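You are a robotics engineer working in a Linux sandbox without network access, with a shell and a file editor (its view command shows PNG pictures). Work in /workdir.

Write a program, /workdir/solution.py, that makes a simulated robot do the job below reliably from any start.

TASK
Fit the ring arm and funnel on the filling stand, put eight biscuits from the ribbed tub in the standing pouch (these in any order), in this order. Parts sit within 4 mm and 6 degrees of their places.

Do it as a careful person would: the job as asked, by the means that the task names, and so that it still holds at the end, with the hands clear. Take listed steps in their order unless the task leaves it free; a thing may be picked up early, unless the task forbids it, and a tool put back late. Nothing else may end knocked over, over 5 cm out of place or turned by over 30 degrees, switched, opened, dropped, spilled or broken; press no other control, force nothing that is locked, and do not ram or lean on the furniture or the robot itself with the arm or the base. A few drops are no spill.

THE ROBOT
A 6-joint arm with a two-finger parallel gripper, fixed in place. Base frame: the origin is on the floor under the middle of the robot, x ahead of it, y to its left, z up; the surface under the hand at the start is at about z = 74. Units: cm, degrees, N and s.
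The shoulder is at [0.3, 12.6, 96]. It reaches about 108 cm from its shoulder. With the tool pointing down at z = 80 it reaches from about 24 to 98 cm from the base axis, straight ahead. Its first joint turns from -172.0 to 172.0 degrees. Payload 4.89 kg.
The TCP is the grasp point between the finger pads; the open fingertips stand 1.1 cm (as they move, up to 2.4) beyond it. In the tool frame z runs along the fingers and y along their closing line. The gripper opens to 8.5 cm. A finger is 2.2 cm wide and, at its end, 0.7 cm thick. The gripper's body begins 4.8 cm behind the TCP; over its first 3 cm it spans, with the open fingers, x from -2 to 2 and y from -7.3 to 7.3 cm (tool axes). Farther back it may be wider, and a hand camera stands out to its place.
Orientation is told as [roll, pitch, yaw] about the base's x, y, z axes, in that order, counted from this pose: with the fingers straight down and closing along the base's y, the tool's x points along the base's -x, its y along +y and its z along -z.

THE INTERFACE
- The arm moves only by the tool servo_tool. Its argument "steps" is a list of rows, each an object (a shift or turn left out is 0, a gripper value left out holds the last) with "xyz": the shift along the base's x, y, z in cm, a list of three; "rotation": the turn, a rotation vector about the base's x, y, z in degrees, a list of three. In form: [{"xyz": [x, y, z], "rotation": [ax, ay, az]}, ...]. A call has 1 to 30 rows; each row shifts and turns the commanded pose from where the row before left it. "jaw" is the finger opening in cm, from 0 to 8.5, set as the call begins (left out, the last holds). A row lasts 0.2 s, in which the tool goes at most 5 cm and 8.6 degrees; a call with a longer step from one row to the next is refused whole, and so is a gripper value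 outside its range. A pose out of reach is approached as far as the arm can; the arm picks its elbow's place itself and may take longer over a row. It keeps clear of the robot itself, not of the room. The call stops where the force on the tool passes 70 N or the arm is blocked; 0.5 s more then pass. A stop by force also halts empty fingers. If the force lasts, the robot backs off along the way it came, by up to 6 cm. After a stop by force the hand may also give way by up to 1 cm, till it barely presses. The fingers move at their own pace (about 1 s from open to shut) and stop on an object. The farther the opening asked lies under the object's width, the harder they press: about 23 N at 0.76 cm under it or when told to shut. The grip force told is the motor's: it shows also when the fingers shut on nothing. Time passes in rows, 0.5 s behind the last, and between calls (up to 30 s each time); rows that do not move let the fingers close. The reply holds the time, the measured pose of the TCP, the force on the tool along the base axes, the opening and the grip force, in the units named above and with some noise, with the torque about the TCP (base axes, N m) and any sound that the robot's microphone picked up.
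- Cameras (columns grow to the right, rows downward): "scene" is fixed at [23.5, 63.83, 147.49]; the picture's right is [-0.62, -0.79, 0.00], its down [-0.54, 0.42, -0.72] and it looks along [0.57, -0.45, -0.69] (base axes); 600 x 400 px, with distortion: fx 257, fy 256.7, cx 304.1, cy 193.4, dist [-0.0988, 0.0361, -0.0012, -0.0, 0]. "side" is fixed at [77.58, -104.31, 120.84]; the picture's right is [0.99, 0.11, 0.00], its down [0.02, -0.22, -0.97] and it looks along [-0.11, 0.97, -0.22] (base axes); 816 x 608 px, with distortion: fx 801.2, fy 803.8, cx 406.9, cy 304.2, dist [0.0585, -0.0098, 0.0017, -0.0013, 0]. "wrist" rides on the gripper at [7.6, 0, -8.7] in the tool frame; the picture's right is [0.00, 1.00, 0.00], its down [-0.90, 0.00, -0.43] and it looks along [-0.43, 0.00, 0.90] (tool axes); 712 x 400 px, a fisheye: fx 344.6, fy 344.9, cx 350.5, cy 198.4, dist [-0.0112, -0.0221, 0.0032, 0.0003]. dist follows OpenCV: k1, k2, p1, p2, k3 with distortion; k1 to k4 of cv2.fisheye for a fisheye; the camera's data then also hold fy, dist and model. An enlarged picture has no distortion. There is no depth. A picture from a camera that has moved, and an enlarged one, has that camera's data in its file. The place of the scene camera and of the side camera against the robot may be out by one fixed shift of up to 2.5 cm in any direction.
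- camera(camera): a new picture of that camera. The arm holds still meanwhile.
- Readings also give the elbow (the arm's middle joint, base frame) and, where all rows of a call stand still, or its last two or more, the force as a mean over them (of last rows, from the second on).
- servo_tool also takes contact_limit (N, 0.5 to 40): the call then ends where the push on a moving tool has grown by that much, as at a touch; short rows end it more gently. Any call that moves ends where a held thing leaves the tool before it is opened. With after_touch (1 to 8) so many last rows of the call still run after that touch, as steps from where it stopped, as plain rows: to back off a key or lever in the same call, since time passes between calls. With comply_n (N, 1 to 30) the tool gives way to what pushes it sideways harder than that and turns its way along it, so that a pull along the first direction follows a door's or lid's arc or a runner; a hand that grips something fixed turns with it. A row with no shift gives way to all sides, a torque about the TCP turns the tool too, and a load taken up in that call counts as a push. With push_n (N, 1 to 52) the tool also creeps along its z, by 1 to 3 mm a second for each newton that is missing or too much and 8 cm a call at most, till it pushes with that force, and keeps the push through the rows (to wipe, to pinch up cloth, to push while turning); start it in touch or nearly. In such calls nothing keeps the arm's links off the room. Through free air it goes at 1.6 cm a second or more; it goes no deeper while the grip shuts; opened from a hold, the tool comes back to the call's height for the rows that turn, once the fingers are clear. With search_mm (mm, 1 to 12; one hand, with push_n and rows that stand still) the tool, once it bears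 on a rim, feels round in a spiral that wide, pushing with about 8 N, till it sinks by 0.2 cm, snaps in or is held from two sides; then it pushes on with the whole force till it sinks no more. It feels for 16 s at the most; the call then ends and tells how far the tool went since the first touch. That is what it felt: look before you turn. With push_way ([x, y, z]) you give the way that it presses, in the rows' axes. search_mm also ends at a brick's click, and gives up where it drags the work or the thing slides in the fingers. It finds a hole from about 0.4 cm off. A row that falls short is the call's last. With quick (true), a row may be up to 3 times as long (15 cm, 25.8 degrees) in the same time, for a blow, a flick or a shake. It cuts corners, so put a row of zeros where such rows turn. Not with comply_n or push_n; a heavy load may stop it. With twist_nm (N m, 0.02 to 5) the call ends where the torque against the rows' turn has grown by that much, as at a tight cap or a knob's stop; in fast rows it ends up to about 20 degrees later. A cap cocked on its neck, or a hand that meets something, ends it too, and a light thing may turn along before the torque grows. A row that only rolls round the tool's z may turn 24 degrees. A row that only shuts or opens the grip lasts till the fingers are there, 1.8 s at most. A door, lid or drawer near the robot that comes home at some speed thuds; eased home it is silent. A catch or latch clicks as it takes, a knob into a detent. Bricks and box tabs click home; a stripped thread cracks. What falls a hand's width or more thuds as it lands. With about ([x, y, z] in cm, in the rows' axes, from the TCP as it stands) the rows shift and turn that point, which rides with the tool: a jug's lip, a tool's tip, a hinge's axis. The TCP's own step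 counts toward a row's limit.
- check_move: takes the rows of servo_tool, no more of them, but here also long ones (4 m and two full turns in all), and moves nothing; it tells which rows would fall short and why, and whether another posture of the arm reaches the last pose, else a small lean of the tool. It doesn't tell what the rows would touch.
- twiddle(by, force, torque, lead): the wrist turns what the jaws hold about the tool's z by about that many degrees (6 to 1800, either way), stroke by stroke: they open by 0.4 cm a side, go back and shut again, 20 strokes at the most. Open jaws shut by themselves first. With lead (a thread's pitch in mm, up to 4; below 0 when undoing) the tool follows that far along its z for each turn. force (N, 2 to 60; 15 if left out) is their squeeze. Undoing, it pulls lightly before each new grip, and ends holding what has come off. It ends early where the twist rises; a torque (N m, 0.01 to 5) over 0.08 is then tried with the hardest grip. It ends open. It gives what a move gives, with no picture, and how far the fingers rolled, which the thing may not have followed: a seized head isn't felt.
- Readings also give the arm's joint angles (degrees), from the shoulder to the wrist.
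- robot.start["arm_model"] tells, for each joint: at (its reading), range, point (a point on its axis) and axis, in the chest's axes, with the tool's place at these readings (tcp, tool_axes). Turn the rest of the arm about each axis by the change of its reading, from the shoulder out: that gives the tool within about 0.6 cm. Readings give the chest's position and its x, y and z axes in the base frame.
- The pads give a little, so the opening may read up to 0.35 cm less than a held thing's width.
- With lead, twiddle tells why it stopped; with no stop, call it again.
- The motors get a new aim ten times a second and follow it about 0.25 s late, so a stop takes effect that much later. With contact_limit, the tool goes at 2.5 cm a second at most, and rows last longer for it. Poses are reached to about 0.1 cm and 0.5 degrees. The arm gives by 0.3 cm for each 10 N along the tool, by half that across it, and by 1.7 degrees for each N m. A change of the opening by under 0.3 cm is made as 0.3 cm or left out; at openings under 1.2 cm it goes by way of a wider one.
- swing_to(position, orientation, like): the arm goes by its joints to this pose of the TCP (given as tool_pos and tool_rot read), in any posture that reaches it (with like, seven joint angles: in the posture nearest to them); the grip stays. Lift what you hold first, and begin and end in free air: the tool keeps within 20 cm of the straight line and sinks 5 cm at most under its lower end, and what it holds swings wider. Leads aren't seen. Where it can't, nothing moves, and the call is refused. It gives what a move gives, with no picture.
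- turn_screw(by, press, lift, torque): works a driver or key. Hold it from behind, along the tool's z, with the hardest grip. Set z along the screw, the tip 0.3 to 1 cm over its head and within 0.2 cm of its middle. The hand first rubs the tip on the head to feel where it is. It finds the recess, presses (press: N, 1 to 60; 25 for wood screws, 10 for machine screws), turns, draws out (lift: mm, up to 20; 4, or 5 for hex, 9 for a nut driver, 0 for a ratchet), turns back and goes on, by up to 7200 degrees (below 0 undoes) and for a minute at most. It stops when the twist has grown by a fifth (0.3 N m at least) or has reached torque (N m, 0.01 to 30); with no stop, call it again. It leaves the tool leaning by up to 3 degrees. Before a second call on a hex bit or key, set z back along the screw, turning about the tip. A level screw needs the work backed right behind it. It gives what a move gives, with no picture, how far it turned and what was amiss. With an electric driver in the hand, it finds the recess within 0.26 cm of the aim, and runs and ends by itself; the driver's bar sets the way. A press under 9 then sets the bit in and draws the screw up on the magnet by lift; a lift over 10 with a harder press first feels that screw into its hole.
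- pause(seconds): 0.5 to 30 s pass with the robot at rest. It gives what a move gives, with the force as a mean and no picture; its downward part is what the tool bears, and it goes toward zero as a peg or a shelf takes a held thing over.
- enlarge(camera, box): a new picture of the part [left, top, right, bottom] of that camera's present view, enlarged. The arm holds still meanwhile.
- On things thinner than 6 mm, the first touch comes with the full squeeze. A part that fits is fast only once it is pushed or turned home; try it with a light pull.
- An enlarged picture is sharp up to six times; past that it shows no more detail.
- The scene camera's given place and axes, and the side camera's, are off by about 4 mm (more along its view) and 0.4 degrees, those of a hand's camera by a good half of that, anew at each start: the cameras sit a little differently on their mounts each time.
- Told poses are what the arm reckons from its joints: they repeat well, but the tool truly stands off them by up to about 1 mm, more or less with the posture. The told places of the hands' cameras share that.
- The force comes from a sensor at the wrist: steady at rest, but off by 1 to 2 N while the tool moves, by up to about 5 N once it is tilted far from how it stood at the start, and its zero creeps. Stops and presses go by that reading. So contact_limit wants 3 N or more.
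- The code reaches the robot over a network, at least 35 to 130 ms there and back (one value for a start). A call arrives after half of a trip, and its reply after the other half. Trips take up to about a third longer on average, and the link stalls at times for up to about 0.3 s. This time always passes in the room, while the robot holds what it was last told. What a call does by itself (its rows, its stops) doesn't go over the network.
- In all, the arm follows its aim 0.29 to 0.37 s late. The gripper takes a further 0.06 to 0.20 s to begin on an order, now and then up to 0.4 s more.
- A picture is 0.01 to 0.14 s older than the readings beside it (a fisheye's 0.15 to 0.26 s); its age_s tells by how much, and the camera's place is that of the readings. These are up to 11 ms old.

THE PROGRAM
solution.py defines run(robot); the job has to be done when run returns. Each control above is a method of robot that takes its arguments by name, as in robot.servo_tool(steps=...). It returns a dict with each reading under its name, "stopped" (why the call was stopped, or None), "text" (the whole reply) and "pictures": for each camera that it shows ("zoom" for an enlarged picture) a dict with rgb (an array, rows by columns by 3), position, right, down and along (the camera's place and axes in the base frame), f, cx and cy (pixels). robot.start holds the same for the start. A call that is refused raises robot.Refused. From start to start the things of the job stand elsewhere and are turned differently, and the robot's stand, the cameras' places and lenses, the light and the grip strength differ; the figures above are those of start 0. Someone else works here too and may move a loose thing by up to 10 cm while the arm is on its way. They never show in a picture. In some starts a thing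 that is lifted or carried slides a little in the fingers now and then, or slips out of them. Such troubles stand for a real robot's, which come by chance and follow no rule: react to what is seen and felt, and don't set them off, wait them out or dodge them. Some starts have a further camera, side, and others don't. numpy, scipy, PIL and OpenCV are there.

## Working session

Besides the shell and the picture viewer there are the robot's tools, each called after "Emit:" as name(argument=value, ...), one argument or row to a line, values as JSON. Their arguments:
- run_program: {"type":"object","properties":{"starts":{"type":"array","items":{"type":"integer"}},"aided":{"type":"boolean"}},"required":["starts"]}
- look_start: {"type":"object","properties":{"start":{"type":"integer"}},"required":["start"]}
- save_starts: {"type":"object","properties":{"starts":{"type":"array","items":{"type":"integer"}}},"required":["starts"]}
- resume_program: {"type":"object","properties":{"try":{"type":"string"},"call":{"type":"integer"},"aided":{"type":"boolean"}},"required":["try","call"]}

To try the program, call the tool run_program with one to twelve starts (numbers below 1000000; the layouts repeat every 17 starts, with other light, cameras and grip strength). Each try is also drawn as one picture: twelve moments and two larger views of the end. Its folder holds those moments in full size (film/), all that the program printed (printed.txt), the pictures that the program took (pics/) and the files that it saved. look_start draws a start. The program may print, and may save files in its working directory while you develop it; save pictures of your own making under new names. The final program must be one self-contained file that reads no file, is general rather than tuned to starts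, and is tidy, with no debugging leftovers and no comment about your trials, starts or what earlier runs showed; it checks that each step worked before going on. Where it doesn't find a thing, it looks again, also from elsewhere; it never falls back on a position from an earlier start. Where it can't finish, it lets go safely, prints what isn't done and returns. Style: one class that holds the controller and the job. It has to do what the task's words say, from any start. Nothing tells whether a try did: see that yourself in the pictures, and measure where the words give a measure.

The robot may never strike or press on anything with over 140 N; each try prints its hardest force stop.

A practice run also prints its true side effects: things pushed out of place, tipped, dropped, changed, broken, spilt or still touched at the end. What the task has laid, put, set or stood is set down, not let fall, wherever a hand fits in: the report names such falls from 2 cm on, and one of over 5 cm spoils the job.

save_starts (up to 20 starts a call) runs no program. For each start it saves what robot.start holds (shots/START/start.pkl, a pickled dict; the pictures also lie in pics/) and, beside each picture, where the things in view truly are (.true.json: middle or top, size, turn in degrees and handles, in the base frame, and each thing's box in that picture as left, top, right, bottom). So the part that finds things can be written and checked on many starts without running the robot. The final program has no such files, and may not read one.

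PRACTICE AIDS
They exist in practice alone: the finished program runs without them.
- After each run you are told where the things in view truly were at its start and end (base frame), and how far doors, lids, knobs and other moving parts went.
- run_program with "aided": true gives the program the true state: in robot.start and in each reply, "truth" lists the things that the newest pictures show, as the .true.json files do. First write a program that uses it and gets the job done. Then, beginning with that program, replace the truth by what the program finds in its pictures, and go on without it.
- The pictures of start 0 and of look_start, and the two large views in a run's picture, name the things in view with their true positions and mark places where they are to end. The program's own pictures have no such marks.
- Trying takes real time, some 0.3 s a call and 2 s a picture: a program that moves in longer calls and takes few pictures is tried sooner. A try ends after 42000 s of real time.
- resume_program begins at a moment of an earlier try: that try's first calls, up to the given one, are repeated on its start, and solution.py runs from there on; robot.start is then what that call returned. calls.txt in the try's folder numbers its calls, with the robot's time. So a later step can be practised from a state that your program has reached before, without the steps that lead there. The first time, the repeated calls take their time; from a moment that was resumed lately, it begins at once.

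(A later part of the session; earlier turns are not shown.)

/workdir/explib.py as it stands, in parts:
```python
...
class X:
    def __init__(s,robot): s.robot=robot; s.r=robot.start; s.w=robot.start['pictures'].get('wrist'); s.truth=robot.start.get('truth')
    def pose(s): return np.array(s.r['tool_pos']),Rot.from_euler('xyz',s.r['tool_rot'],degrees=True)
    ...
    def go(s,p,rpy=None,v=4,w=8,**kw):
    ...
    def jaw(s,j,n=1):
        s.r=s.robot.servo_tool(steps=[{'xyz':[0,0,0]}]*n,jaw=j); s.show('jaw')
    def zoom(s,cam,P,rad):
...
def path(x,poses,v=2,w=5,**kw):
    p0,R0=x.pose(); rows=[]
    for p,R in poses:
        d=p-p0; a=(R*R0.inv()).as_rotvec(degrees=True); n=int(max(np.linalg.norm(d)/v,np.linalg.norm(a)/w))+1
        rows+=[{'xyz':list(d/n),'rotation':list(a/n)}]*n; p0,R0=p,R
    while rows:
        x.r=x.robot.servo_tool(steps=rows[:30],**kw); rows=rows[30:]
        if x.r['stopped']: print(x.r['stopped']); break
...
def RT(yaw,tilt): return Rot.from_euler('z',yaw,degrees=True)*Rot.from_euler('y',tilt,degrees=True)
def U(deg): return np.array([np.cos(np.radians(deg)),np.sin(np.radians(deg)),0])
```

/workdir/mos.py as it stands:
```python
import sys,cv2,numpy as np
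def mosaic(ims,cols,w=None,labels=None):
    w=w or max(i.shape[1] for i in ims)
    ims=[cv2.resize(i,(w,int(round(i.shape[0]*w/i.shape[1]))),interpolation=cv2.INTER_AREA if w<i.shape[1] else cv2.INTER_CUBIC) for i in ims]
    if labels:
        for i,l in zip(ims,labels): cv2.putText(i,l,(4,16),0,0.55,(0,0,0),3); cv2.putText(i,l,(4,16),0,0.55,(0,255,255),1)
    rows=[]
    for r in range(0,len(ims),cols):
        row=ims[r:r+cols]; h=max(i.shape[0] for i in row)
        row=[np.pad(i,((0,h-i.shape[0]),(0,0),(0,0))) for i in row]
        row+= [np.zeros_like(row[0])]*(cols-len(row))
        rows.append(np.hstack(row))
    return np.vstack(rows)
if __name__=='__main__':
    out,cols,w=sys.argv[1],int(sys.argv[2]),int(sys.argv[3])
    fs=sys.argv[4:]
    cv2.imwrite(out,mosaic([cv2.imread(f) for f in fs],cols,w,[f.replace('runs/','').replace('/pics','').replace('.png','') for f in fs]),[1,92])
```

View /workdir/v/m.jpg

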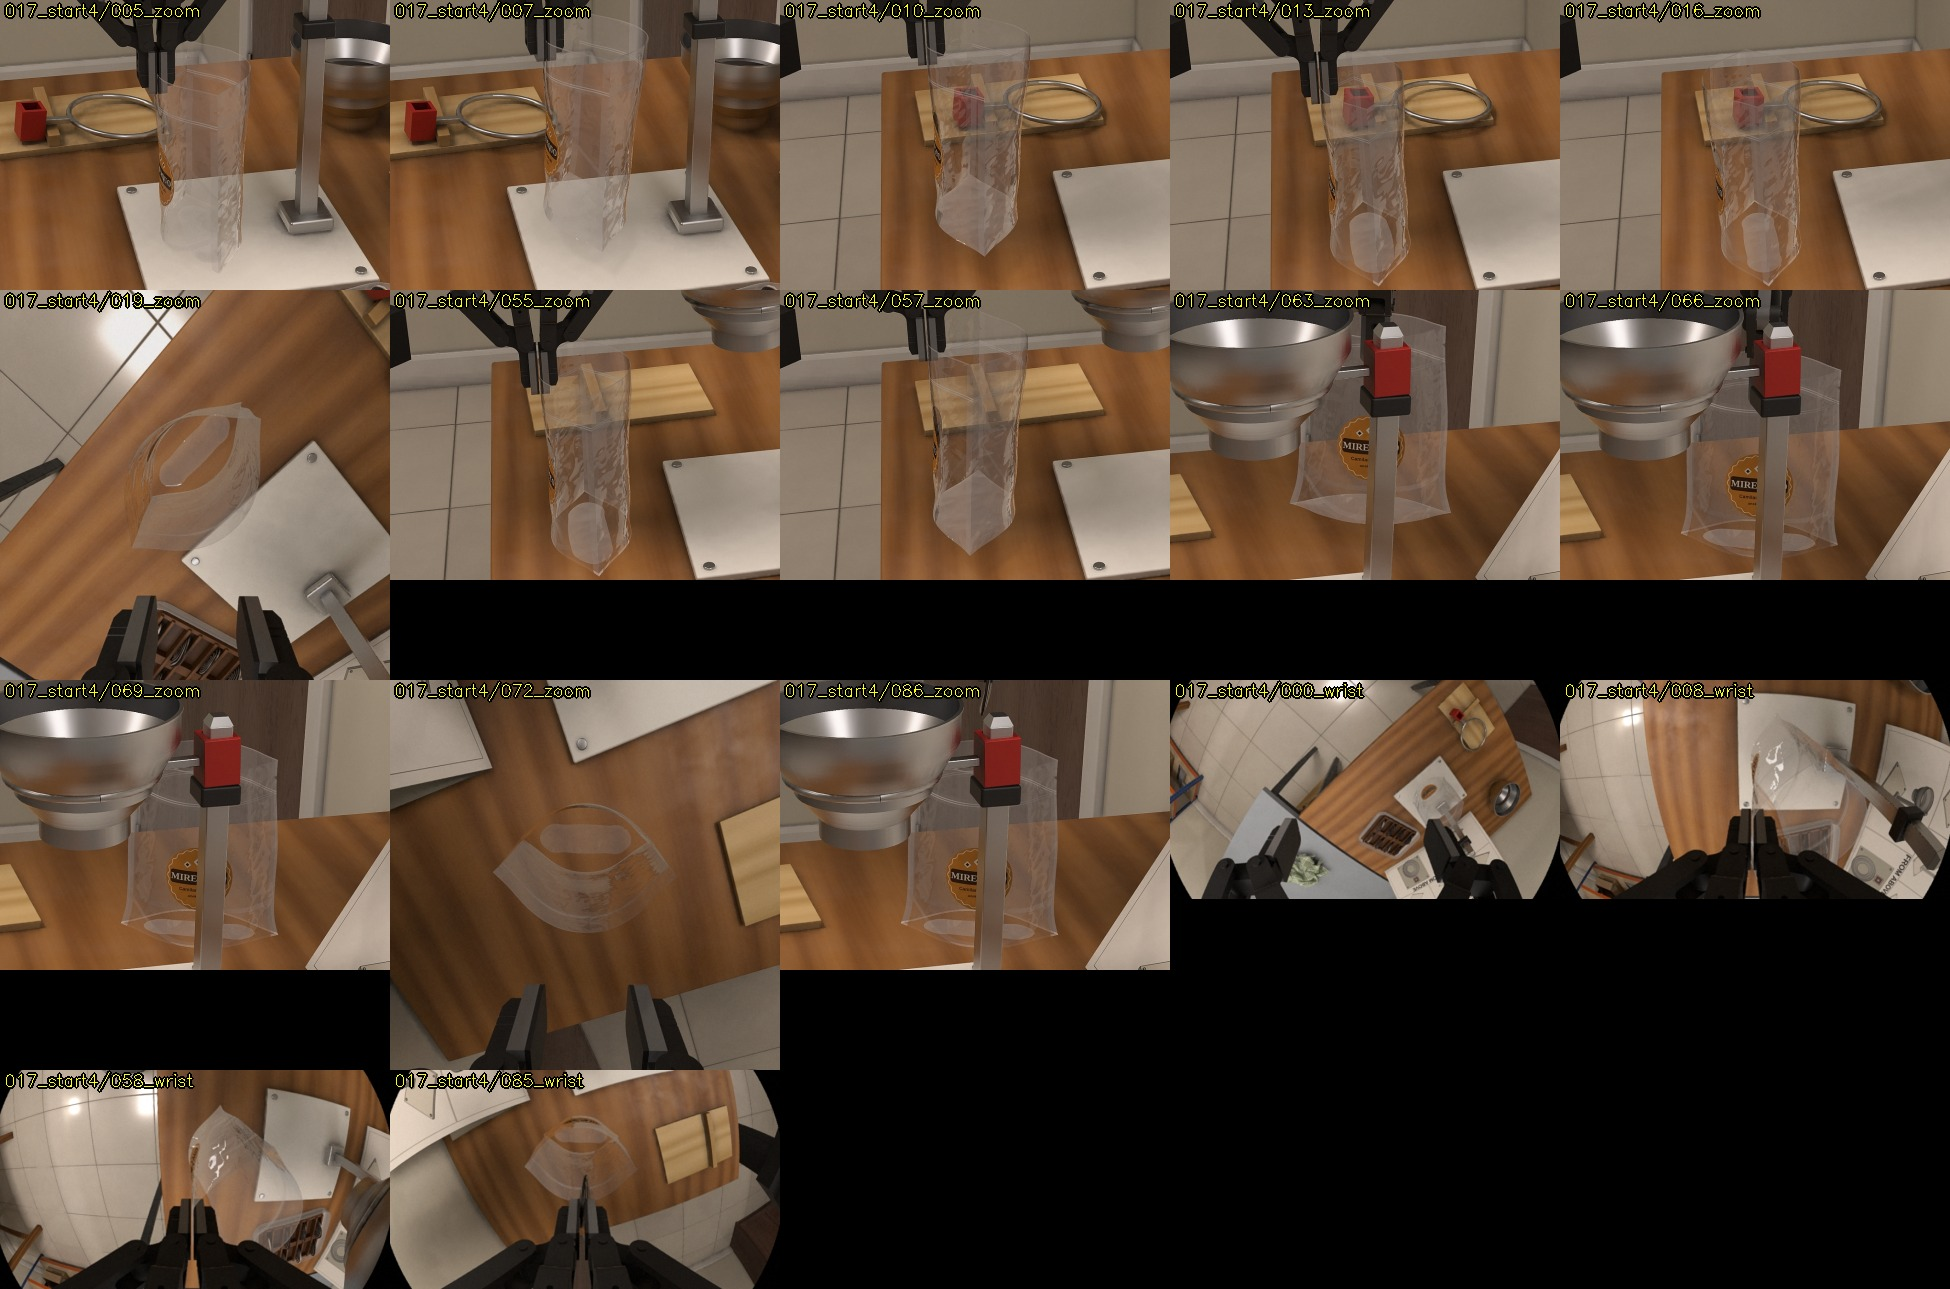

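```bash
cd /workdir; cat >> explib.py <<'E'
def lean(S,yaw,th,k=.75,d=4.0,r=3.2,up=0.0):
    Y=Rot.from_euler('z',yaw,degrees=True); P=RT(yaw,th); T=RT(yaw,th*k)
    return S+Y.apply([r,0,0])+P.apply([-r-up*min(1,th/60),0,15.5])+T.apply([0,0,-d]),T
def rep(x,S,yaw,tag,cam='scene',wrist=True):
    x.zoom(cam,S+Z*7+U(yaw)*8,17)
    f=lambda p:[round(float(v),1) for v in ((np.array(p)-S)@U(yaw),(np.array(p)-S)@U(yaw+90),p[2]-74)]
    T=x.truth or []
    if wrist: T=x.robot.camera(camera='wrist')['truth']+T
    s=''; pc=None
    for t in T:
        if t['name']=='standing pouch': pc=t['centre']; s=f"pouch {f(pc)} top {t['top_z']-74:.1f} {[f(c) for c in t['corners']]}"
    if s: s+=' bis '+str(sorted({tuple(f(t['centre'])+[t['tilt']]) for t in T if t['name']=='biscuit' and np.hypot(*(np.array(t['centre'])-pc)[:2])<15}))
    print(tag,'tcp',f(x.pose()[0]),'w',x.r['grip_width'],bool(x.r['stopped']),x.r.get('heard',''),s)
E
cat explib.py > solution.py; cat >> solution.py <<'E'
def run(robot):
    x=X(robot); x.cams={c:robot.camera(camera=c)['pictures'][c] for c in ('scene',)}
    C=np.array([67.88,5.66,0]); x.show=lambda t='':None
    S=C+A*13.8+B*16.3+Z*74; Y=114
    tr=lambda t:rep(x,S,Y,t)
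    L=lambda t:lean(S,Y,t,k=.75,d=4,up=1.5)
    path(x,[(S+Z*22,RT(Y,0)),L(0)]); tr('in')
    path(x,[L(t) for t in range(5,41,5)]); tr('40')
    path(x,[L(t) for t in range(45,81,5)]); tr('80'); print(x.r['joint angles'])
    x.jaw(1.3); tr('open')
    path(x,[L(t) for t in range(75,39,-5)]); tr('40')
    path(x,[L(t) for t in range(35,-1,-5)]); tr('0')
    path(x,[(S+Z*24,RT(Y,0))]); tr('out')
E
```

```text
(no output)
```

Emit:
resume_program(
  try="017_start4",
  call=67,
  aided=true,
)

```text
start 4: the program ran to its end; ended at 130 s after 22 calls; force stops 0; side effects: fill pouch was pushed out of place; picture: runs/018_start4/film.png
truly, at the start (base frame, cm): ring arm middle [47.7, 16.5, 76.0], turned 146.0 degrees; wide funnel middle [68.0, 34.4, 78.3], turned 128.0 degrees; biscuit middle [88.0, -8.9, 76.3], turned -31.0 degrees; standing pouch middle [67.9, 5.7, 82.0]; biscuit middle [90.2, -5.5, 76.3], turned -31.0 degrees; biscuit middle [82.5, -5.5, 76.4], turned -31.0 degrees; biscuit middle [83.9, -1.6, 76.3], turned -42.0 degrees; biscuit middle [85.2, -11.9, 76.3], turned -42.0 degrees; biscuit middle [80.2, -8.7, 76.3], turned -31.0 degrees; biscuit middle [86.8, 1.3, 76.4], turned -31.0 degrees; biscuit middle [91.7, -1.8, 76.3], turned -42.0 degrees
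truly, at the end (base frame, cm): ring arm middle [69.7, 7.5, 95.2], turned -45.0 degrees; wide funnel middle [68.0, 5.6, 95.2], turned 124.0 degrees; biscuit middle [66.9, 23.3, 74.4], turned 107.0 degrees; standing pouch middle [65.5, 28.2, 76.8]; biscuit middle [90.1, -5.5, 76.3], turned -31.0 degrees; biscuit middle [82.5, -5.5, 76.4], turned -31.0 degrees; biscuit middle [83.9, -1.6, 76.3], turned -42.0 degrees; biscuit middle [80.2, -8.7, 76.3], turned -31.0 degrees; biscuit middle [86.8, 1.3, 76.4], turned -31.0 degrees; biscuit middle [91.7, -1.8, 76.3], turned -42.0 degrees; biscuit middle [88.0, -8.9, 76.3], turned -31.0 degrees; ring rest middle [44.3, 16.9, 75.0], turned -42.0 degrees; leaflet middle [98.3, 16.4, 87.3], turned -46.0 degrees; light switch rocker middle [69.6, 62.5, 124.3], turned to 7.0 degrees (shut -7.0, open 7.0); ribbed tub middle [86.3, -5.2, 75.1], turned -32.0 degrees
truly, parts that move: light switch rocker turns from -7 (shut) to 7 (open) degrees: 7 at the start, 7 to 7 on the way, 7 at the end
in tcp [0.0, -0.0, 11.5] w 0.44 False  pouch [-0.0, 0.0, 7.2] top 15.5 [[-0.0, 5.9, 0.0], [-4.0, 0.0, 15.5], [-0.1, -6.0, 0.0], [3.9, -0.1, 15.5]] bis [(0.0, 0.1, 8.0, 100)]
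40 tcp [8.0, -0.0, 11.1] w 0.44 False  pouch [5.1, 0.2, 7.6] top 16.3 [[0.9, 6.1, 1.7], [0.3, -5.8, 2.1], [10.7, -5.0, 13.7], [11.2, 5.0, 13.3]] bis [(6.2, 0.1, 8.1, 98)]
80 tcp [14.2, 0.0, 5.3] w 0.44 False  pouch [6.2, 0.1, 3.2] top 6.9 [[-1.1, 6.0, 3.1], [-0.9, -6.1, 3.2], [14.6, -5.5, 3.3], [14.3, 6.0, 3.3]] bis [(11.2, 0.2, 3.5, 95)]
[41.9, 54.2, 0.0, 75.1, 100.8, 145.5, -57.2]
open tcp [14.2, 0.0, 5.3] w 1.28 False  pouch [6.2, -0.0, 3.3] top 7.0 [[-1.1, 5.9, 3.3], [-0.9, -6.1, 3.1], [14.5, -5.6, 3.4], [14.4, 5.9, 3.5]] bis [(11.4, -0.4, 2.2, 112), (11.5, -0.4, 2.2, 112)]
40 tcp [8.0, -0.1, 11.1] w 1.28 False  pouch [-0.3, 0.1, 4.6] top 11.2 [[-7.5, 5.8, 3.4], [-7.1, -6.1, 2.7], [7.9, -4.0, 6.3], [7.6, 4.6, 6.7]] bis [(5.6, 0.2, 2.0, 176)]
0 tcp [-0.0, 0.0, 11.5] w 1.28 False  pouch [-4.2, 0.2, 7.6] top 15.7 [[-8.9, 5.9, 1.7], [-8.4, -6.1, 1.9], [1.6, -4.5, 13.6], [1.2, 5.4, 13.6]] bis [(-5.0, 0.8, 1.8, 131)]
out tcp [0.1, -0.0, 24.0] w 1.28 False  pouch [1.4, 0.0, 2.9] top 6.3 [[-5.9, 5.9, 3.1], [-5.9, -6.0, 3.3], [9.6, -6.2, 2.6], [9.5, 6.3, 2.4]] bis [(-3.6, 0.8, 0.4, 177)]
```

```bash
cd /workdir; python3 mos.py v/m.jpg 4 480 runs/018_start4/pics/*zoom.png runs/018_start4/pics/*wrist.png
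```

```text
(no output)
```

View /workdir/v/m.jpg

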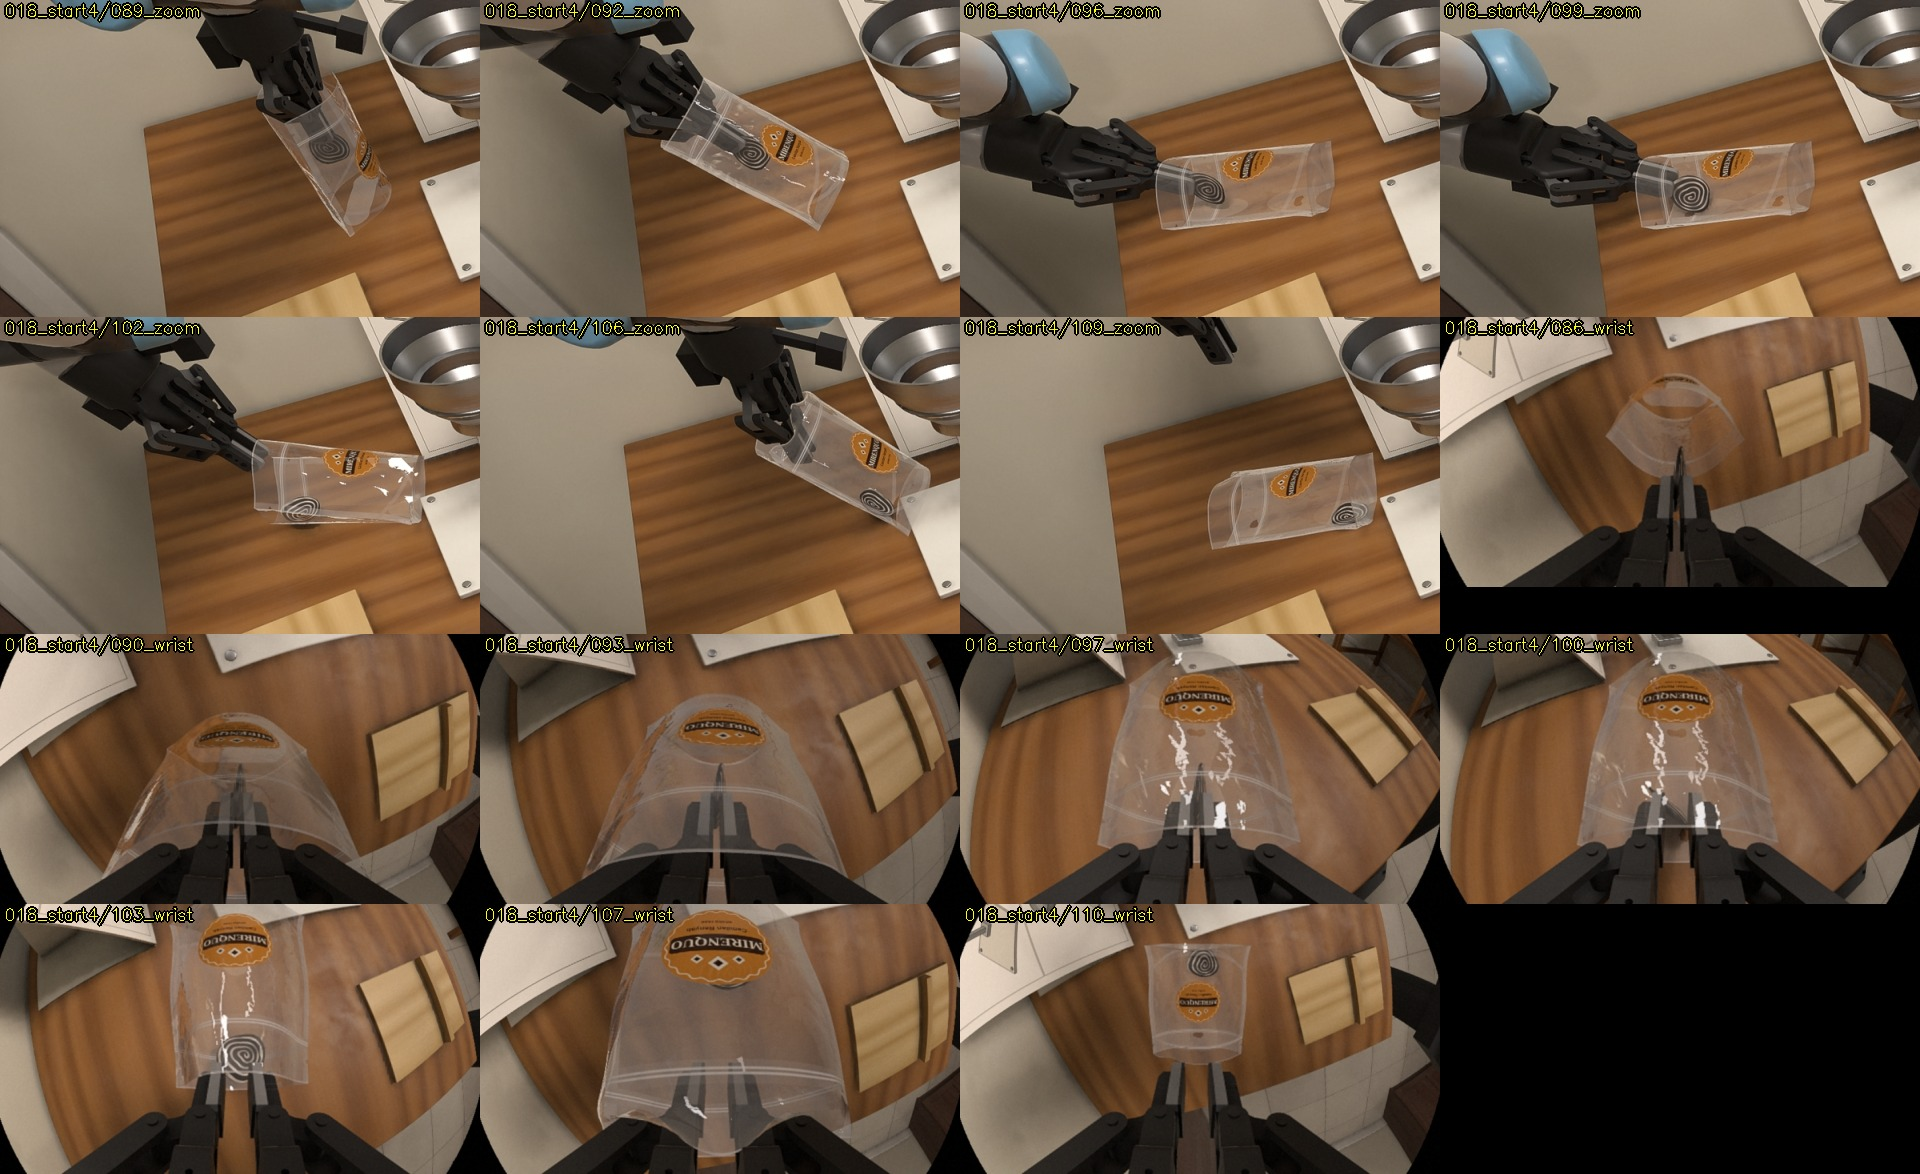

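```bash
cd /workdir; cat >> explib.py <<'E'
def LP(S,Y,th,s,h,tau,r=3.2):
    return S+U(Y)*r+RT(Y,th).apply([-s,0,h]),RT(Y,tau)
def pouch_truth(x,Y):
    for t in x.robot.camera(camera='wrist')['truth']:
        if t['name']=='standing pouch':
            c=np.array(t['corners']); lo=c[np.argsort(c[:,2])[:2]]; d=lo[1]-lo[0]
            y=np.degrees(np.arctan2(d[1],d[0]))+90; y=Y+(y-Y+90)%180-90
            return np.r_[t['centre'][:2],74],(y if np.linalg.norm(d)>10 else Y),t['top_z']
BIS=[[88.0,-8.9],[83.9,-1.6],[90.2,-5.5],[82.5,-5.5],[80.2,-8.7],[86.8,1.3],[91.7,-1.8]]
def fetch(x,b,S,Y):
    path(x,[(S+Z*35,RT(60,0)),(np.array([*b,109]),RT(-32,0)),(np.array([*b,83]),RT(-32,0))],v=4.5,w=8,jaw=2.2); x.go([*b,79.9],(0,0,-32),v=1)
    x.jaw(0); path(x,[(np.array([*b,109]),RT(-32,0)),(S+Z*35,RT(Y,0)),(S+Z*24,RT(Y,0))],v=4,w=8)
E
cat explib.py > solution.py; cat >> solution.py <<'E'
def run(robot):
    x=X(robot); x.cams={c:robot.camera(camera=c)['pictures'][c] for c in ('scene',)}
    C=np.array([67.88,5.66,0]); x.show=lambda t='':None
    S=C+A*13.8+B*16.3+Z*74; Y=114
    I=np.interp
    for i in range(4):
        if i: fetch(x,BIS[i-1],S,Y)
        tr=lambda t:rep(x,S,Y,t,wrist=False)
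        D=lambda t:LP(S,Y,t,I(t,[0,40,90],[3.2,3.6,4.3]),I(t,[0,30,70],[12,12.2,13.3]),min(72,t))
        R=lambda t:LP(S,Y,t,I(t,[0,60,90],[5.3,5.3,4.3]),13.5,min(72,t+15))
        path(x,[(S+Z*22,RT(Y,0)),D(0)]+[D(t) for t in range(5,51,5)],w=6); tr('50')
        path(x,[D(t) for t in range(55,91,5)],w=6)
        x.jaw(2.5); tr('open')
        path(x,[R(t) for t in range(85,44,-5)],w=6); tr('45')
        path(x,[R(t) for t in range(40,-1,-5)],w=6); tr('0')
        path(x,[(S+Z*15,RT(Y,0)),(S+Z*24,RT(Y,0))]); rep(x,S,Y,'out')
        S,Y,top=pouch_truth(x,Y); print(S,Y,top)
        if top<88: break
E
```

```text
(no output)
```

Emit:
resume_program(
  try="017_start4",
  call=67,
  aided=true,
)

```text
start 4: the program ran to its end; ended at 232 s after 68 calls; force stops 0; side effects: fill pouch was pushed out of place; fill pouch is still touched; fill biscuit was dropped, not set down; biscuit was let fall 20 cm into its place; picture: runs/019_start4/film.png
truly, at the start (base frame, cm): ring arm middle [47.7, 16.5, 76.0], turned 146.0 degrees; wide funnel middle [68.0, 34.4, 78.3], turned 128.0 degrees; biscuit middle [88.0, -8.9, 76.3], turned -31.0 degrees; standing pouch middle [67.9, 5.7, 82.0]; biscuit middle [90.2, -5.5, 76.3], turned -31.0 degrees; biscuit middle [82.5, -5.5, 76.4], turned -31.0 degrees; biscuit middle [83.9, -1.6, 76.3], turned -42.0 degrees; biscuit middle [85.2, -11.9, 76.3], turned -42.0 degrees; biscuit middle [80.2, -8.7, 76.3], turned -31.0 degrees; biscuit middle [86.8, 1.3, 76.4], turned -31.0 degrees; biscuit middle [91.7, -1.8, 76.3], turned -42.0 degrees
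truly, at the end (base frame, cm): ring arm middle [69.7, 7.5, 95.2], turned -45.0 degrees; wide funnel middle [67.9, 5.7, 95.2], turned 126.0 degrees; biscuit middle [73.3, 23.3, 83.2], turned 101.0 degrees; standing pouch middle [72.1, 24.3, 90.5]; biscuit middle [75.9, 25.6, 84.4], turned 44.0 degrees; biscuit middle [73.7, 24.6, 84.0], turned -117.0 degrees; biscuit middle [76.7, 21.4, 74.4], turned 16.0 degrees; biscuit middle [80.2, -8.7, 76.3], turned -31.0 degrees; biscuit middle [86.8, 1.3, 76.4], turned -31.0 degrees; biscuit middle [91.7, -1.8, 76.3], turned -42.0 degrees; biscuit middle [82.5, -5.5, 76.4], turned -31.0 degrees; leaflet middle [98.3, 16.4, 87.3], turned -46.0 degrees; ring rest middle [44.3, 16.9, 75.0], turned -42.0 degrees; ribbed tub middle [86.3, -5.2, 75.1], turned -32.0 degrees
truly, parts that move: light switch rocker turns from -7 (shut) to 7 (open) degrees: 7 at the start, 7 to 7 on the way, 7 at the end
 -0.3, 6.6] top 14.2 [[-0.7, 5.4, 3.9], [0.4, -5.7, 2.4], [14.0, -5.4, 10.1], [14.2, 3.6, 9.3]] bis [(1.0, -0.8, 1.8, 58), (3.1, -3.5, 1.8, 138), (7.9, 0.1, 8.8, 95)]
open tcp [16.5, 0.0, 4.3] w 2.48 False  pouch [9.1, -0.6, 3.1] top 6.7 [[1.8, 5.0, 5.2], [1.8, -6.4, 1.5], [17.3, -6.2, 1.3], [17.3, 4.9, 4.3]] bis [(4.0, -2.4, 0.6, 167), (5.3, -0.5, 0.7, 169), (13.5, -0.7, 2.0, 116)]
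45 tcp [9.0, -0.1, 13.3] w 2.48 False  pouch [5.2, -0.3, 7.0] top 15.8 [[-1.5, 5.2, 3.7], [-0.6, -5.2, 3.1], [12.7, -4.3, 11.3], [13.6, 2.8, 9.6]] bis [(2.4, -0.3, 1.7, 165), (2.6, -1.9, 1.4, 165), (6.0, -0.6, 3.1, 143)]
0 tcp [-2.1, -0.0, 13.5] w 2.48 False  pouch [-0.9, -0.3, 7.8] top 16.4 [[-2.8, 5.5, 0.8], [-4.7, -1.1, 3.7], [-0.4, -6.1, 0.5], [3.2, 0.5, 15.8]] bis [(-1.1, 1.0, 1.0, 166), (-0.7, -2.1, 0.8, 172), (1.5, -0.5, 2.3, 89)]
out tcp [0.0, 0.0, 24.0] w 2.48 False  pouch [-0.2, -0.2, 7.7] top 16.5 [[-2.8, 5.5, 0.8], [-4.2, -2.1, 1.1], [2.5, -5.6, 15.6], [4.6, 1.7, 15.2]] bis [(-1.1, 1.0, 0.9, 161), (-0.7, -2.1, 0.6, 165), (1.6, -0.5, 1.9, 95)]
[69.3 23.3 74. ] 123.82208521749396 90.5
stopped in row 22: the held thing left the tool; the commanded pose is now the measured one
50 tcp [-6.4, -0.2, 23.5] w 0.0 True thud pouch [0.0, 0.0, 7.7] top 16.5 [[-2.6, 5.7, 0.8], [-4.0, -1.9, 1.1], [2.7, -5.4, 15.6], [4.8, 2.0, 15.2]] bis [(-5.7, -5.1, 0.4, 176), (-1.0, 1.3, 0.9, 161), (-0.5, -1.8, 0.6, 165), (1.8, -0.2, 1.9, 95)]
open tcp [16.6, 0.0, 4.3] w 2.48 False  pouch [8.6, 0.3, 3.0] top 6.4 [[1.4, 6.2, 3.9], [1.3, -5.7, 2.5], [16.8, -5.8, 2.3], [16.8, 6.1, 3.5]] bis [(1.6, -1.6, 2.3, 90), (1.7, 1.0, 2.4, 88), (3.4, -0.2, 0.4, 169)]
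45 tcp [9.1, -0.1, 13.3] w 2.48 False  pouch [5.1, 0.1, 7.0] top 15.6 [[-0.3, 6.4, 2.7], [-0.3, -5.5, 2.1], [11.4, -5.3, 12.2], [13.3, 3.0, 10.4]] bis [(-5.7, -5.1, 0.4, 176), (0.1, -1.4, 1.8, 131), (0.4, 1.1, 1.9, 129), (3.0, -0.4, 1.4, 136)]
0 tcp [-2.1, 0.1, 13.5] w 2.48 False  pouch [-1.2, 0.2, 7.9] top 16.4 [[-1.5, 6.4, 0.9], [-4.7, 0.2, 3.6], [-1.0, -6.0, 15.9], [2.5, -0.1, 14.7]] bis [(-5.7, -5.1, 0.4, 176), (-0.8, -1.5, 0.8, 173), (-0.7, 1.7, 1.0, 170), (-0.2, 0.1, 1.7, 14)]
out tcp [-0.0, -0.0, 24.0] w 2.48 False  pouch [-0.6, -2.9, 16.5] top 26.3 [[1.4, 5.3, 22.0], [-4.8, -7.4, 11.3], [-2.0, -10.9, 11.9], [4.6, 2.3, 22.3]] bis [(-5.7, -5.1, 0.4, 176), (-2.2, -3.3, 9.2, 154), (-1.9, -3.3, 9.2, 155), (-1.8, -6.8, 10.4, 153), (-1.4, -6.8, 10.4, 154), (-1.4, -4.4, 10.0, 26), (-1.0, -4.4, 10.0, 25)]
[72.1 24.2 74. ] 123.82208521749396 100.3
```

```bash
cd /workdir; python3 mos.py v/m.jpg 5 390 runs/019_start4/pics/*zoom.png; cat runs/019_start4/printed.txt
```

```text
50 tcp [10.6, -0.1, 11.1] w 0.36 False  pouch [6.9, 0.1, 6.9] top 14.8 [[1.4, 6.2, 2.2], [0.9, -5.8, 2.7], [13.8, -4.8, 11.3], [13.7, 5.6, 11.6]] bis [(7.6, 0.0, 8.5, 96)]
open tcp [16.5, 0.1, 4.2] w 2.48 False  pouch [8.8, 0.0, 3.1] top 6.3 [[1.5, 5.8, 3.2], [1.6, -6.1, 3.1], [17.2, -5.9, 2.8], [16.9, 6.2, 3.0]] bis [(13.3, -0.7, 0.4, 175)]
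45 tcp [9.0, -0.0, 13.2] w 2.48 False  pouch [3.7, 0.2, 6.6] top 14.9 [[-2.3, 6.3, 2.8], [-2.2, -5.7, 2.4], [10.5, -4.8, 11.1], [11.7, 3.9, 9.7]] bis [(0.9, 0.2, 1.2, 153)]
0 tcp [-2.1, -0.0, 13.5] w 2.48 False  pouch [-3.0, 0.0, 7.5] top 16.1 [[-4.8, 5.8, 0.3], [-6.4, -1.8, 0.6], [-1.9, -5.8, 8.7], [0.5, 3.1, 15.4]] bis [(-0.7, -0.1, 1.9, 103)]
out tcp [-0.0, -0.0, 24.0] w 2.48 False  pouch [-3.8, -0.1, 7.2] top 15.5 [[-4.8, 5.8, 0.0], [-7.7, -0.8, 15.5], [-2.8, -6.1, 0.0], [0.1, 0.5, 15.5]] bis [(-0.9, -0.1, 1.9, 101)]
[67.8 23.5 74. ] 123.82208521749396 89.5
50 tcp [10.5, -0.0, 11.1] w 0.44 False  pouch [7.0, -0.2, 6.9] top 14.9 [[1.0, 5.8, 2.7], [1.4, -6.1, 2.2], [13.6, -5.5, 11.7], [13.8, 4.6, 11.5]] bis [(4.4, -0.6, 1.3, 152), (7.8, 0.0, 8.7, 93)]
open tcp [16.5, 0.0, 4.3] w 2.48 False  pouch [9.9, -0.1, 3.2] top 6.6 [[2.6, 5.8, 3.6], [2.6, -6.1, 2.7], [18.1, -6.0, 2.9], [18.1, 5.7, 3.7]] bis [(4.6, -0.5, 0.3, 180), (12.1, -1.3, 0.6, 174)]
45 tcp [9.0, -0.0, 13.3] w 2.48 False  pouch [5.3, -0.2, 7.0] top 15.9 [[-0.4, 5.8, 2.9], [-0.5, -5.4, 2.9], [12.0, -4.7, 12.0], [14.0, 1.9, 9.4]] bis [(3.1, -0.6, 1.3, 145), (5.9, -0.6, 3.0, 144)]
0 tcp [-2.0, -0.0, 13.5] w 2.48 False  pouch [-1.2, -0.6, 7.7] top 16.2 [[-1.8, 5.4, 0.5], [-5.1, -0.6, 2.2], [-2.1, -6.5, 0.5], [2.9, 0.5, 15.7]] bis [(-0.9, -1.0, 0.8, 10), (-0.5, -4.4, 2.3, 91)]
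out tcp [-0.0, 0.0, 23.9] w 2.48 False  pouch [-0.8, -0.9, 7.6] top 16.4 [[-1.9, 5.5, 0.7], [-5.0, -1.7, 0.9], [0.2, -6.7, 15.6], [4.0, 0.1, 15.3]] bis [(-0.8, -0.9, 0.7, 13), (-0.3, -4.2, 2.1, 94)]
[69.  23.3 74. ] 123.82208521749396 90.4
50 tcp [10.5, 0.0, 11.1] w 0.48 False  pouch [6.3, -0.3, 6.6] top 14.2 [[-0.7, 5.4, 3.9], [0.4, -5.7, 2.4], [14.0, -5.4, 10.1], [14.2, 3.6, 9.3]] bis [(1.0, -0.8, 1.8, 58), (3.1, -3.5, 1.8, 138), (7.9, 0.1, 8.8, 95)]
open tcp [16.5, 0.0, 4.3] w 2.48 False  pouch [9.1, -0.6, 3.1] top 6.7 [[1.8, 5.0, 5.2], [1.8, -6.4, 1.5], [17.3, -6.2, 1.3], [17.3, 4.9, 4.3]] bis [(4.0, -2.4, 0.6, 167), (5.3, -0.5, 0.7, 169), (13.5, -0.7, 2.0, 116)]
45 tcp [9.0, -0.1, 13.3] w 2.48 False  pouch [5.2, -0.3, 7.0] top 15.8 [[-1.5, 5.2, 3.7], [-0.6, -5.2, 3.1], [12.7, -4.3, 11.3], [13.6, 2.8, 9.6]] bis [(2.4, -0.3, 1.7, 165), (2.6, -1.9, 1.4, 165), (6.0, -0.6, 3.1, 143)]
0 tcp [-2.1, -0.0, 13.5] w 2.48 False  pouch [-0.9, -0.3, 7.8] top 16.4 [[-2.8, 5.5, 0.8], [-4.7, -1.1, 3.7], [-0.4, -6.1, 0.5], [3.2, 0.5, 15.8]] bis [(-1.1, 1.0, 1.0, 166), (-0.7, -2.1, 0.8, 172), (1.5, -0.5, 2.3, 89)]
out tcp [0.0, 0.0, 24.0] w 2.48 False  pouch [-0.2, -0.2, 7.7] top 16.5 [[-2.8, 5.5, 0.8], [-4.2, -2.1, 1.1], [2.5, -5.6, 15.6], [4.6, 1.7, 15.2]] bis [(-1.1, 1.0, 0.9, 161), (-0.7, -2.1, 0.6, 165), (1.6, -0.5, 1.9, 95)]
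[69.3 23.3 74. ] 123.82208521749396 90.5
stopped in row 22: the held thing left the tool; the commanded pose is now the measured one
50 tcp [-6.4, -0.2, 23.5] w 0.0 True thud pouch [0.0, 0.0, 7.7] top 16.5 [[-2.6, 5.7, 0.8], [-4.0, -1.9, 1.1], [2.7, -5.4, 15.6], [4.8, 2.0, 15.2]] bis [(-5.7, -5.1, 0.4, 176), (-1.0, 1.3, 0.9, 161), (-0.5, -1.8, 0.6, 165), (1.8, -0.2, 1.9, 95)]
open tcp [16.6, 0.0, 4.3] w 2.48 False  pouch [8.6, 0.3, 3.0] top 6.4 [[1.4, 6.2, 3.9], [1.3, -5.7, 2.5], [16.8, -5.8, 2.3], [16.8, 6.1, 3.5]] bis [(1.6, -1.6, 2.3, 90), (1.7, 1.0, 2.4, 88), (3.4, -0.2, 0.4, 169)]
45 tcp [9.1, -0.1, 13.3] w 2.48 False  pouch [5.1, 0.1, 7.0] top 15.6 [[-0.3, 6.4, 2.7], [-0.3, -5.5, 2.1], [11.4, -5.3, 12.2], [13.3, 3.0, 10.4]] bis [(-5.7, -5.1, 0.4, 176), (0.1, -1.4, 1.8, 131), (0.4, 1.1, 1.9, 129), (3.0, -0.4, 1.4, 136)]
0 tcp [-2.1, 0.1, 13.5] w 2.48 False  pouch [-1.2, 0.2, 7.9] top 16.4 [[-1.5, 6.4, 0.9], [-4.7, 0.2, 3.6], [-1.0, -6.0, 15.9], [2.5, -0.1, 14.7]] bis [(-5.7, -5.1, 0.4, 176), (-0.8, -1.5, 0.8, 173), (-0.7, 1.7, 1.0, 170), (-0.2, 0.1, 1.7, 14)]
out tcp [-0.0, -0.0, 24.0] w 2.48 False  pouch [-0.6, -2.9, 16.5] top 26.3 [[1.4, 5.3, 22.0], [-4.8, -7.4, 11.3], [-2.0, -10.9, 11.9], [4.6, 2.3, 22.3]] bis [(-5.7, -5.1, 0.4, 176), (-2.2, -3.3, 9.2, 154), (-1.9, -3.3, 9.2, 155), (-1.8, -6.8, 10.4, 153), (-1.4, -6.8, 10.4, 154), (-1.4, -4.4, 10.0, 26), (-1.0, -4.4, 10.0, 25)]
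[72.1 24.2 74. ] 123.82208521749396 100.3
```

View /workdir/v/m.jpg

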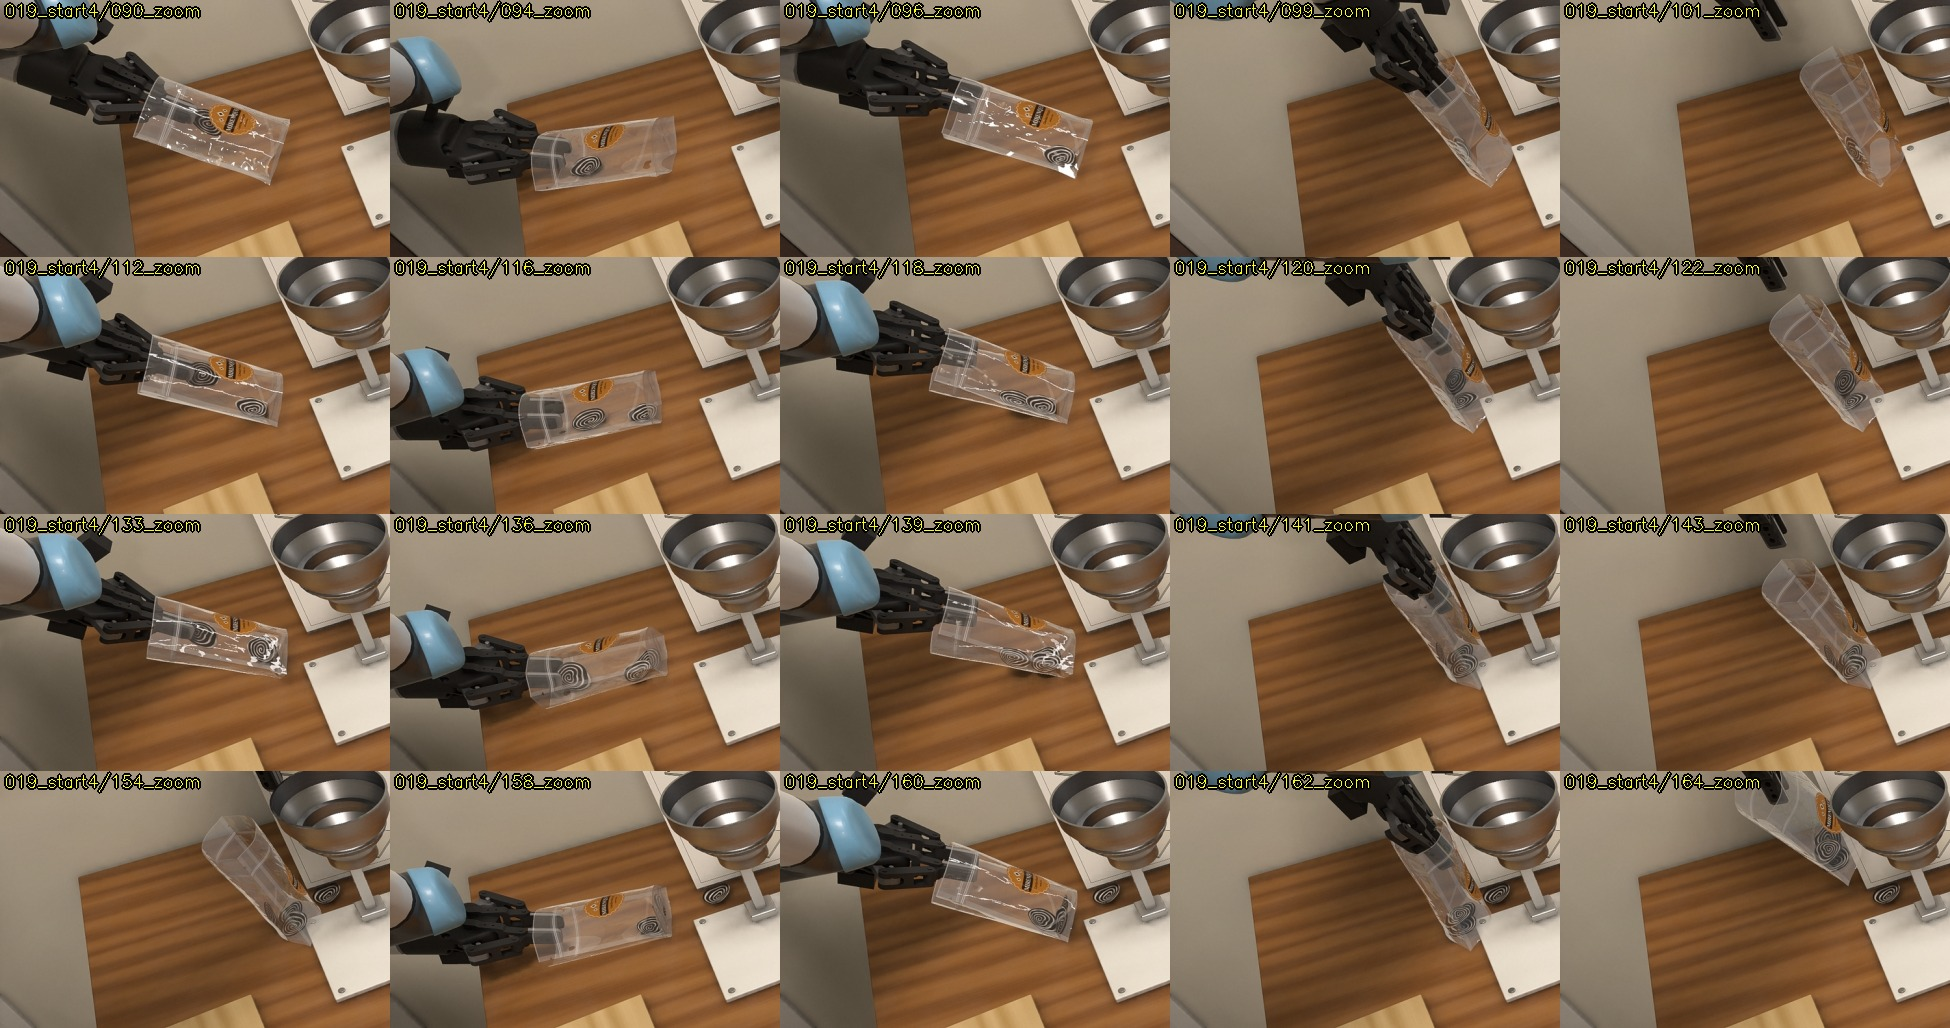

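```bash
cd /workdir; tail -22 runs/019_start4/calls.txt | tr '\n' ';'; ls runs/019_start4/pics/*wrist.png runs/019_start4/film; python3 mos.py v/m.jpg 2 900 $(ls runs/019_start4/pics/*wrist.png | tail -3) $(ls runs/019_start4/film/* | tail -1)
```

```text
114 194.4 s servo_tool;115 194.5 s enlarge;116 194.6 s camera;117 194.7 s camera;118 199.6 s servo_tool;119 206.3 s servo_tool;120 207.9 s servo_tool;121 211.0 s servo_tool;122 212.1 s servo_tool;123 216.9 s servo_tool;124 217.0 s enlarge;125 222.4 s servo_tool;126 223.7 s servo_tool;127 223.8 s enlarge;128 226.3 s servo_tool;129 226.4 s enlarge;130 228.9 s servo_tool;131 229.0 s enlarge;132 231.5 s servo_tool;133 231.6 s enlarge;134 231.7 s camera;135 231.9 s camera;runs/019_start4/pics/087_wrist.png
runs/019_start4/pics/102_wrist.png
runs/019_start4/pics/103_wrist.png
runs/019_start4/pics/123_wrist.png
runs/019_start4/pics/124_wrist.png
runs/019_start4/pics/144_wrist.png
runs/019_start4/pics/145_wrist.png
runs/019_start4/pics/165_wrist.png
runs/019_start4/pics/166_wrist.png

runs/019_start4/film:
00_113s.png
01_113s.png
02_120s.png
03_135s.png
04_145s.png
05_154s.png
06_168s.png
07_178s.png
08_189s.png
09_211s.png
10_222s.png
11_232s.png
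```

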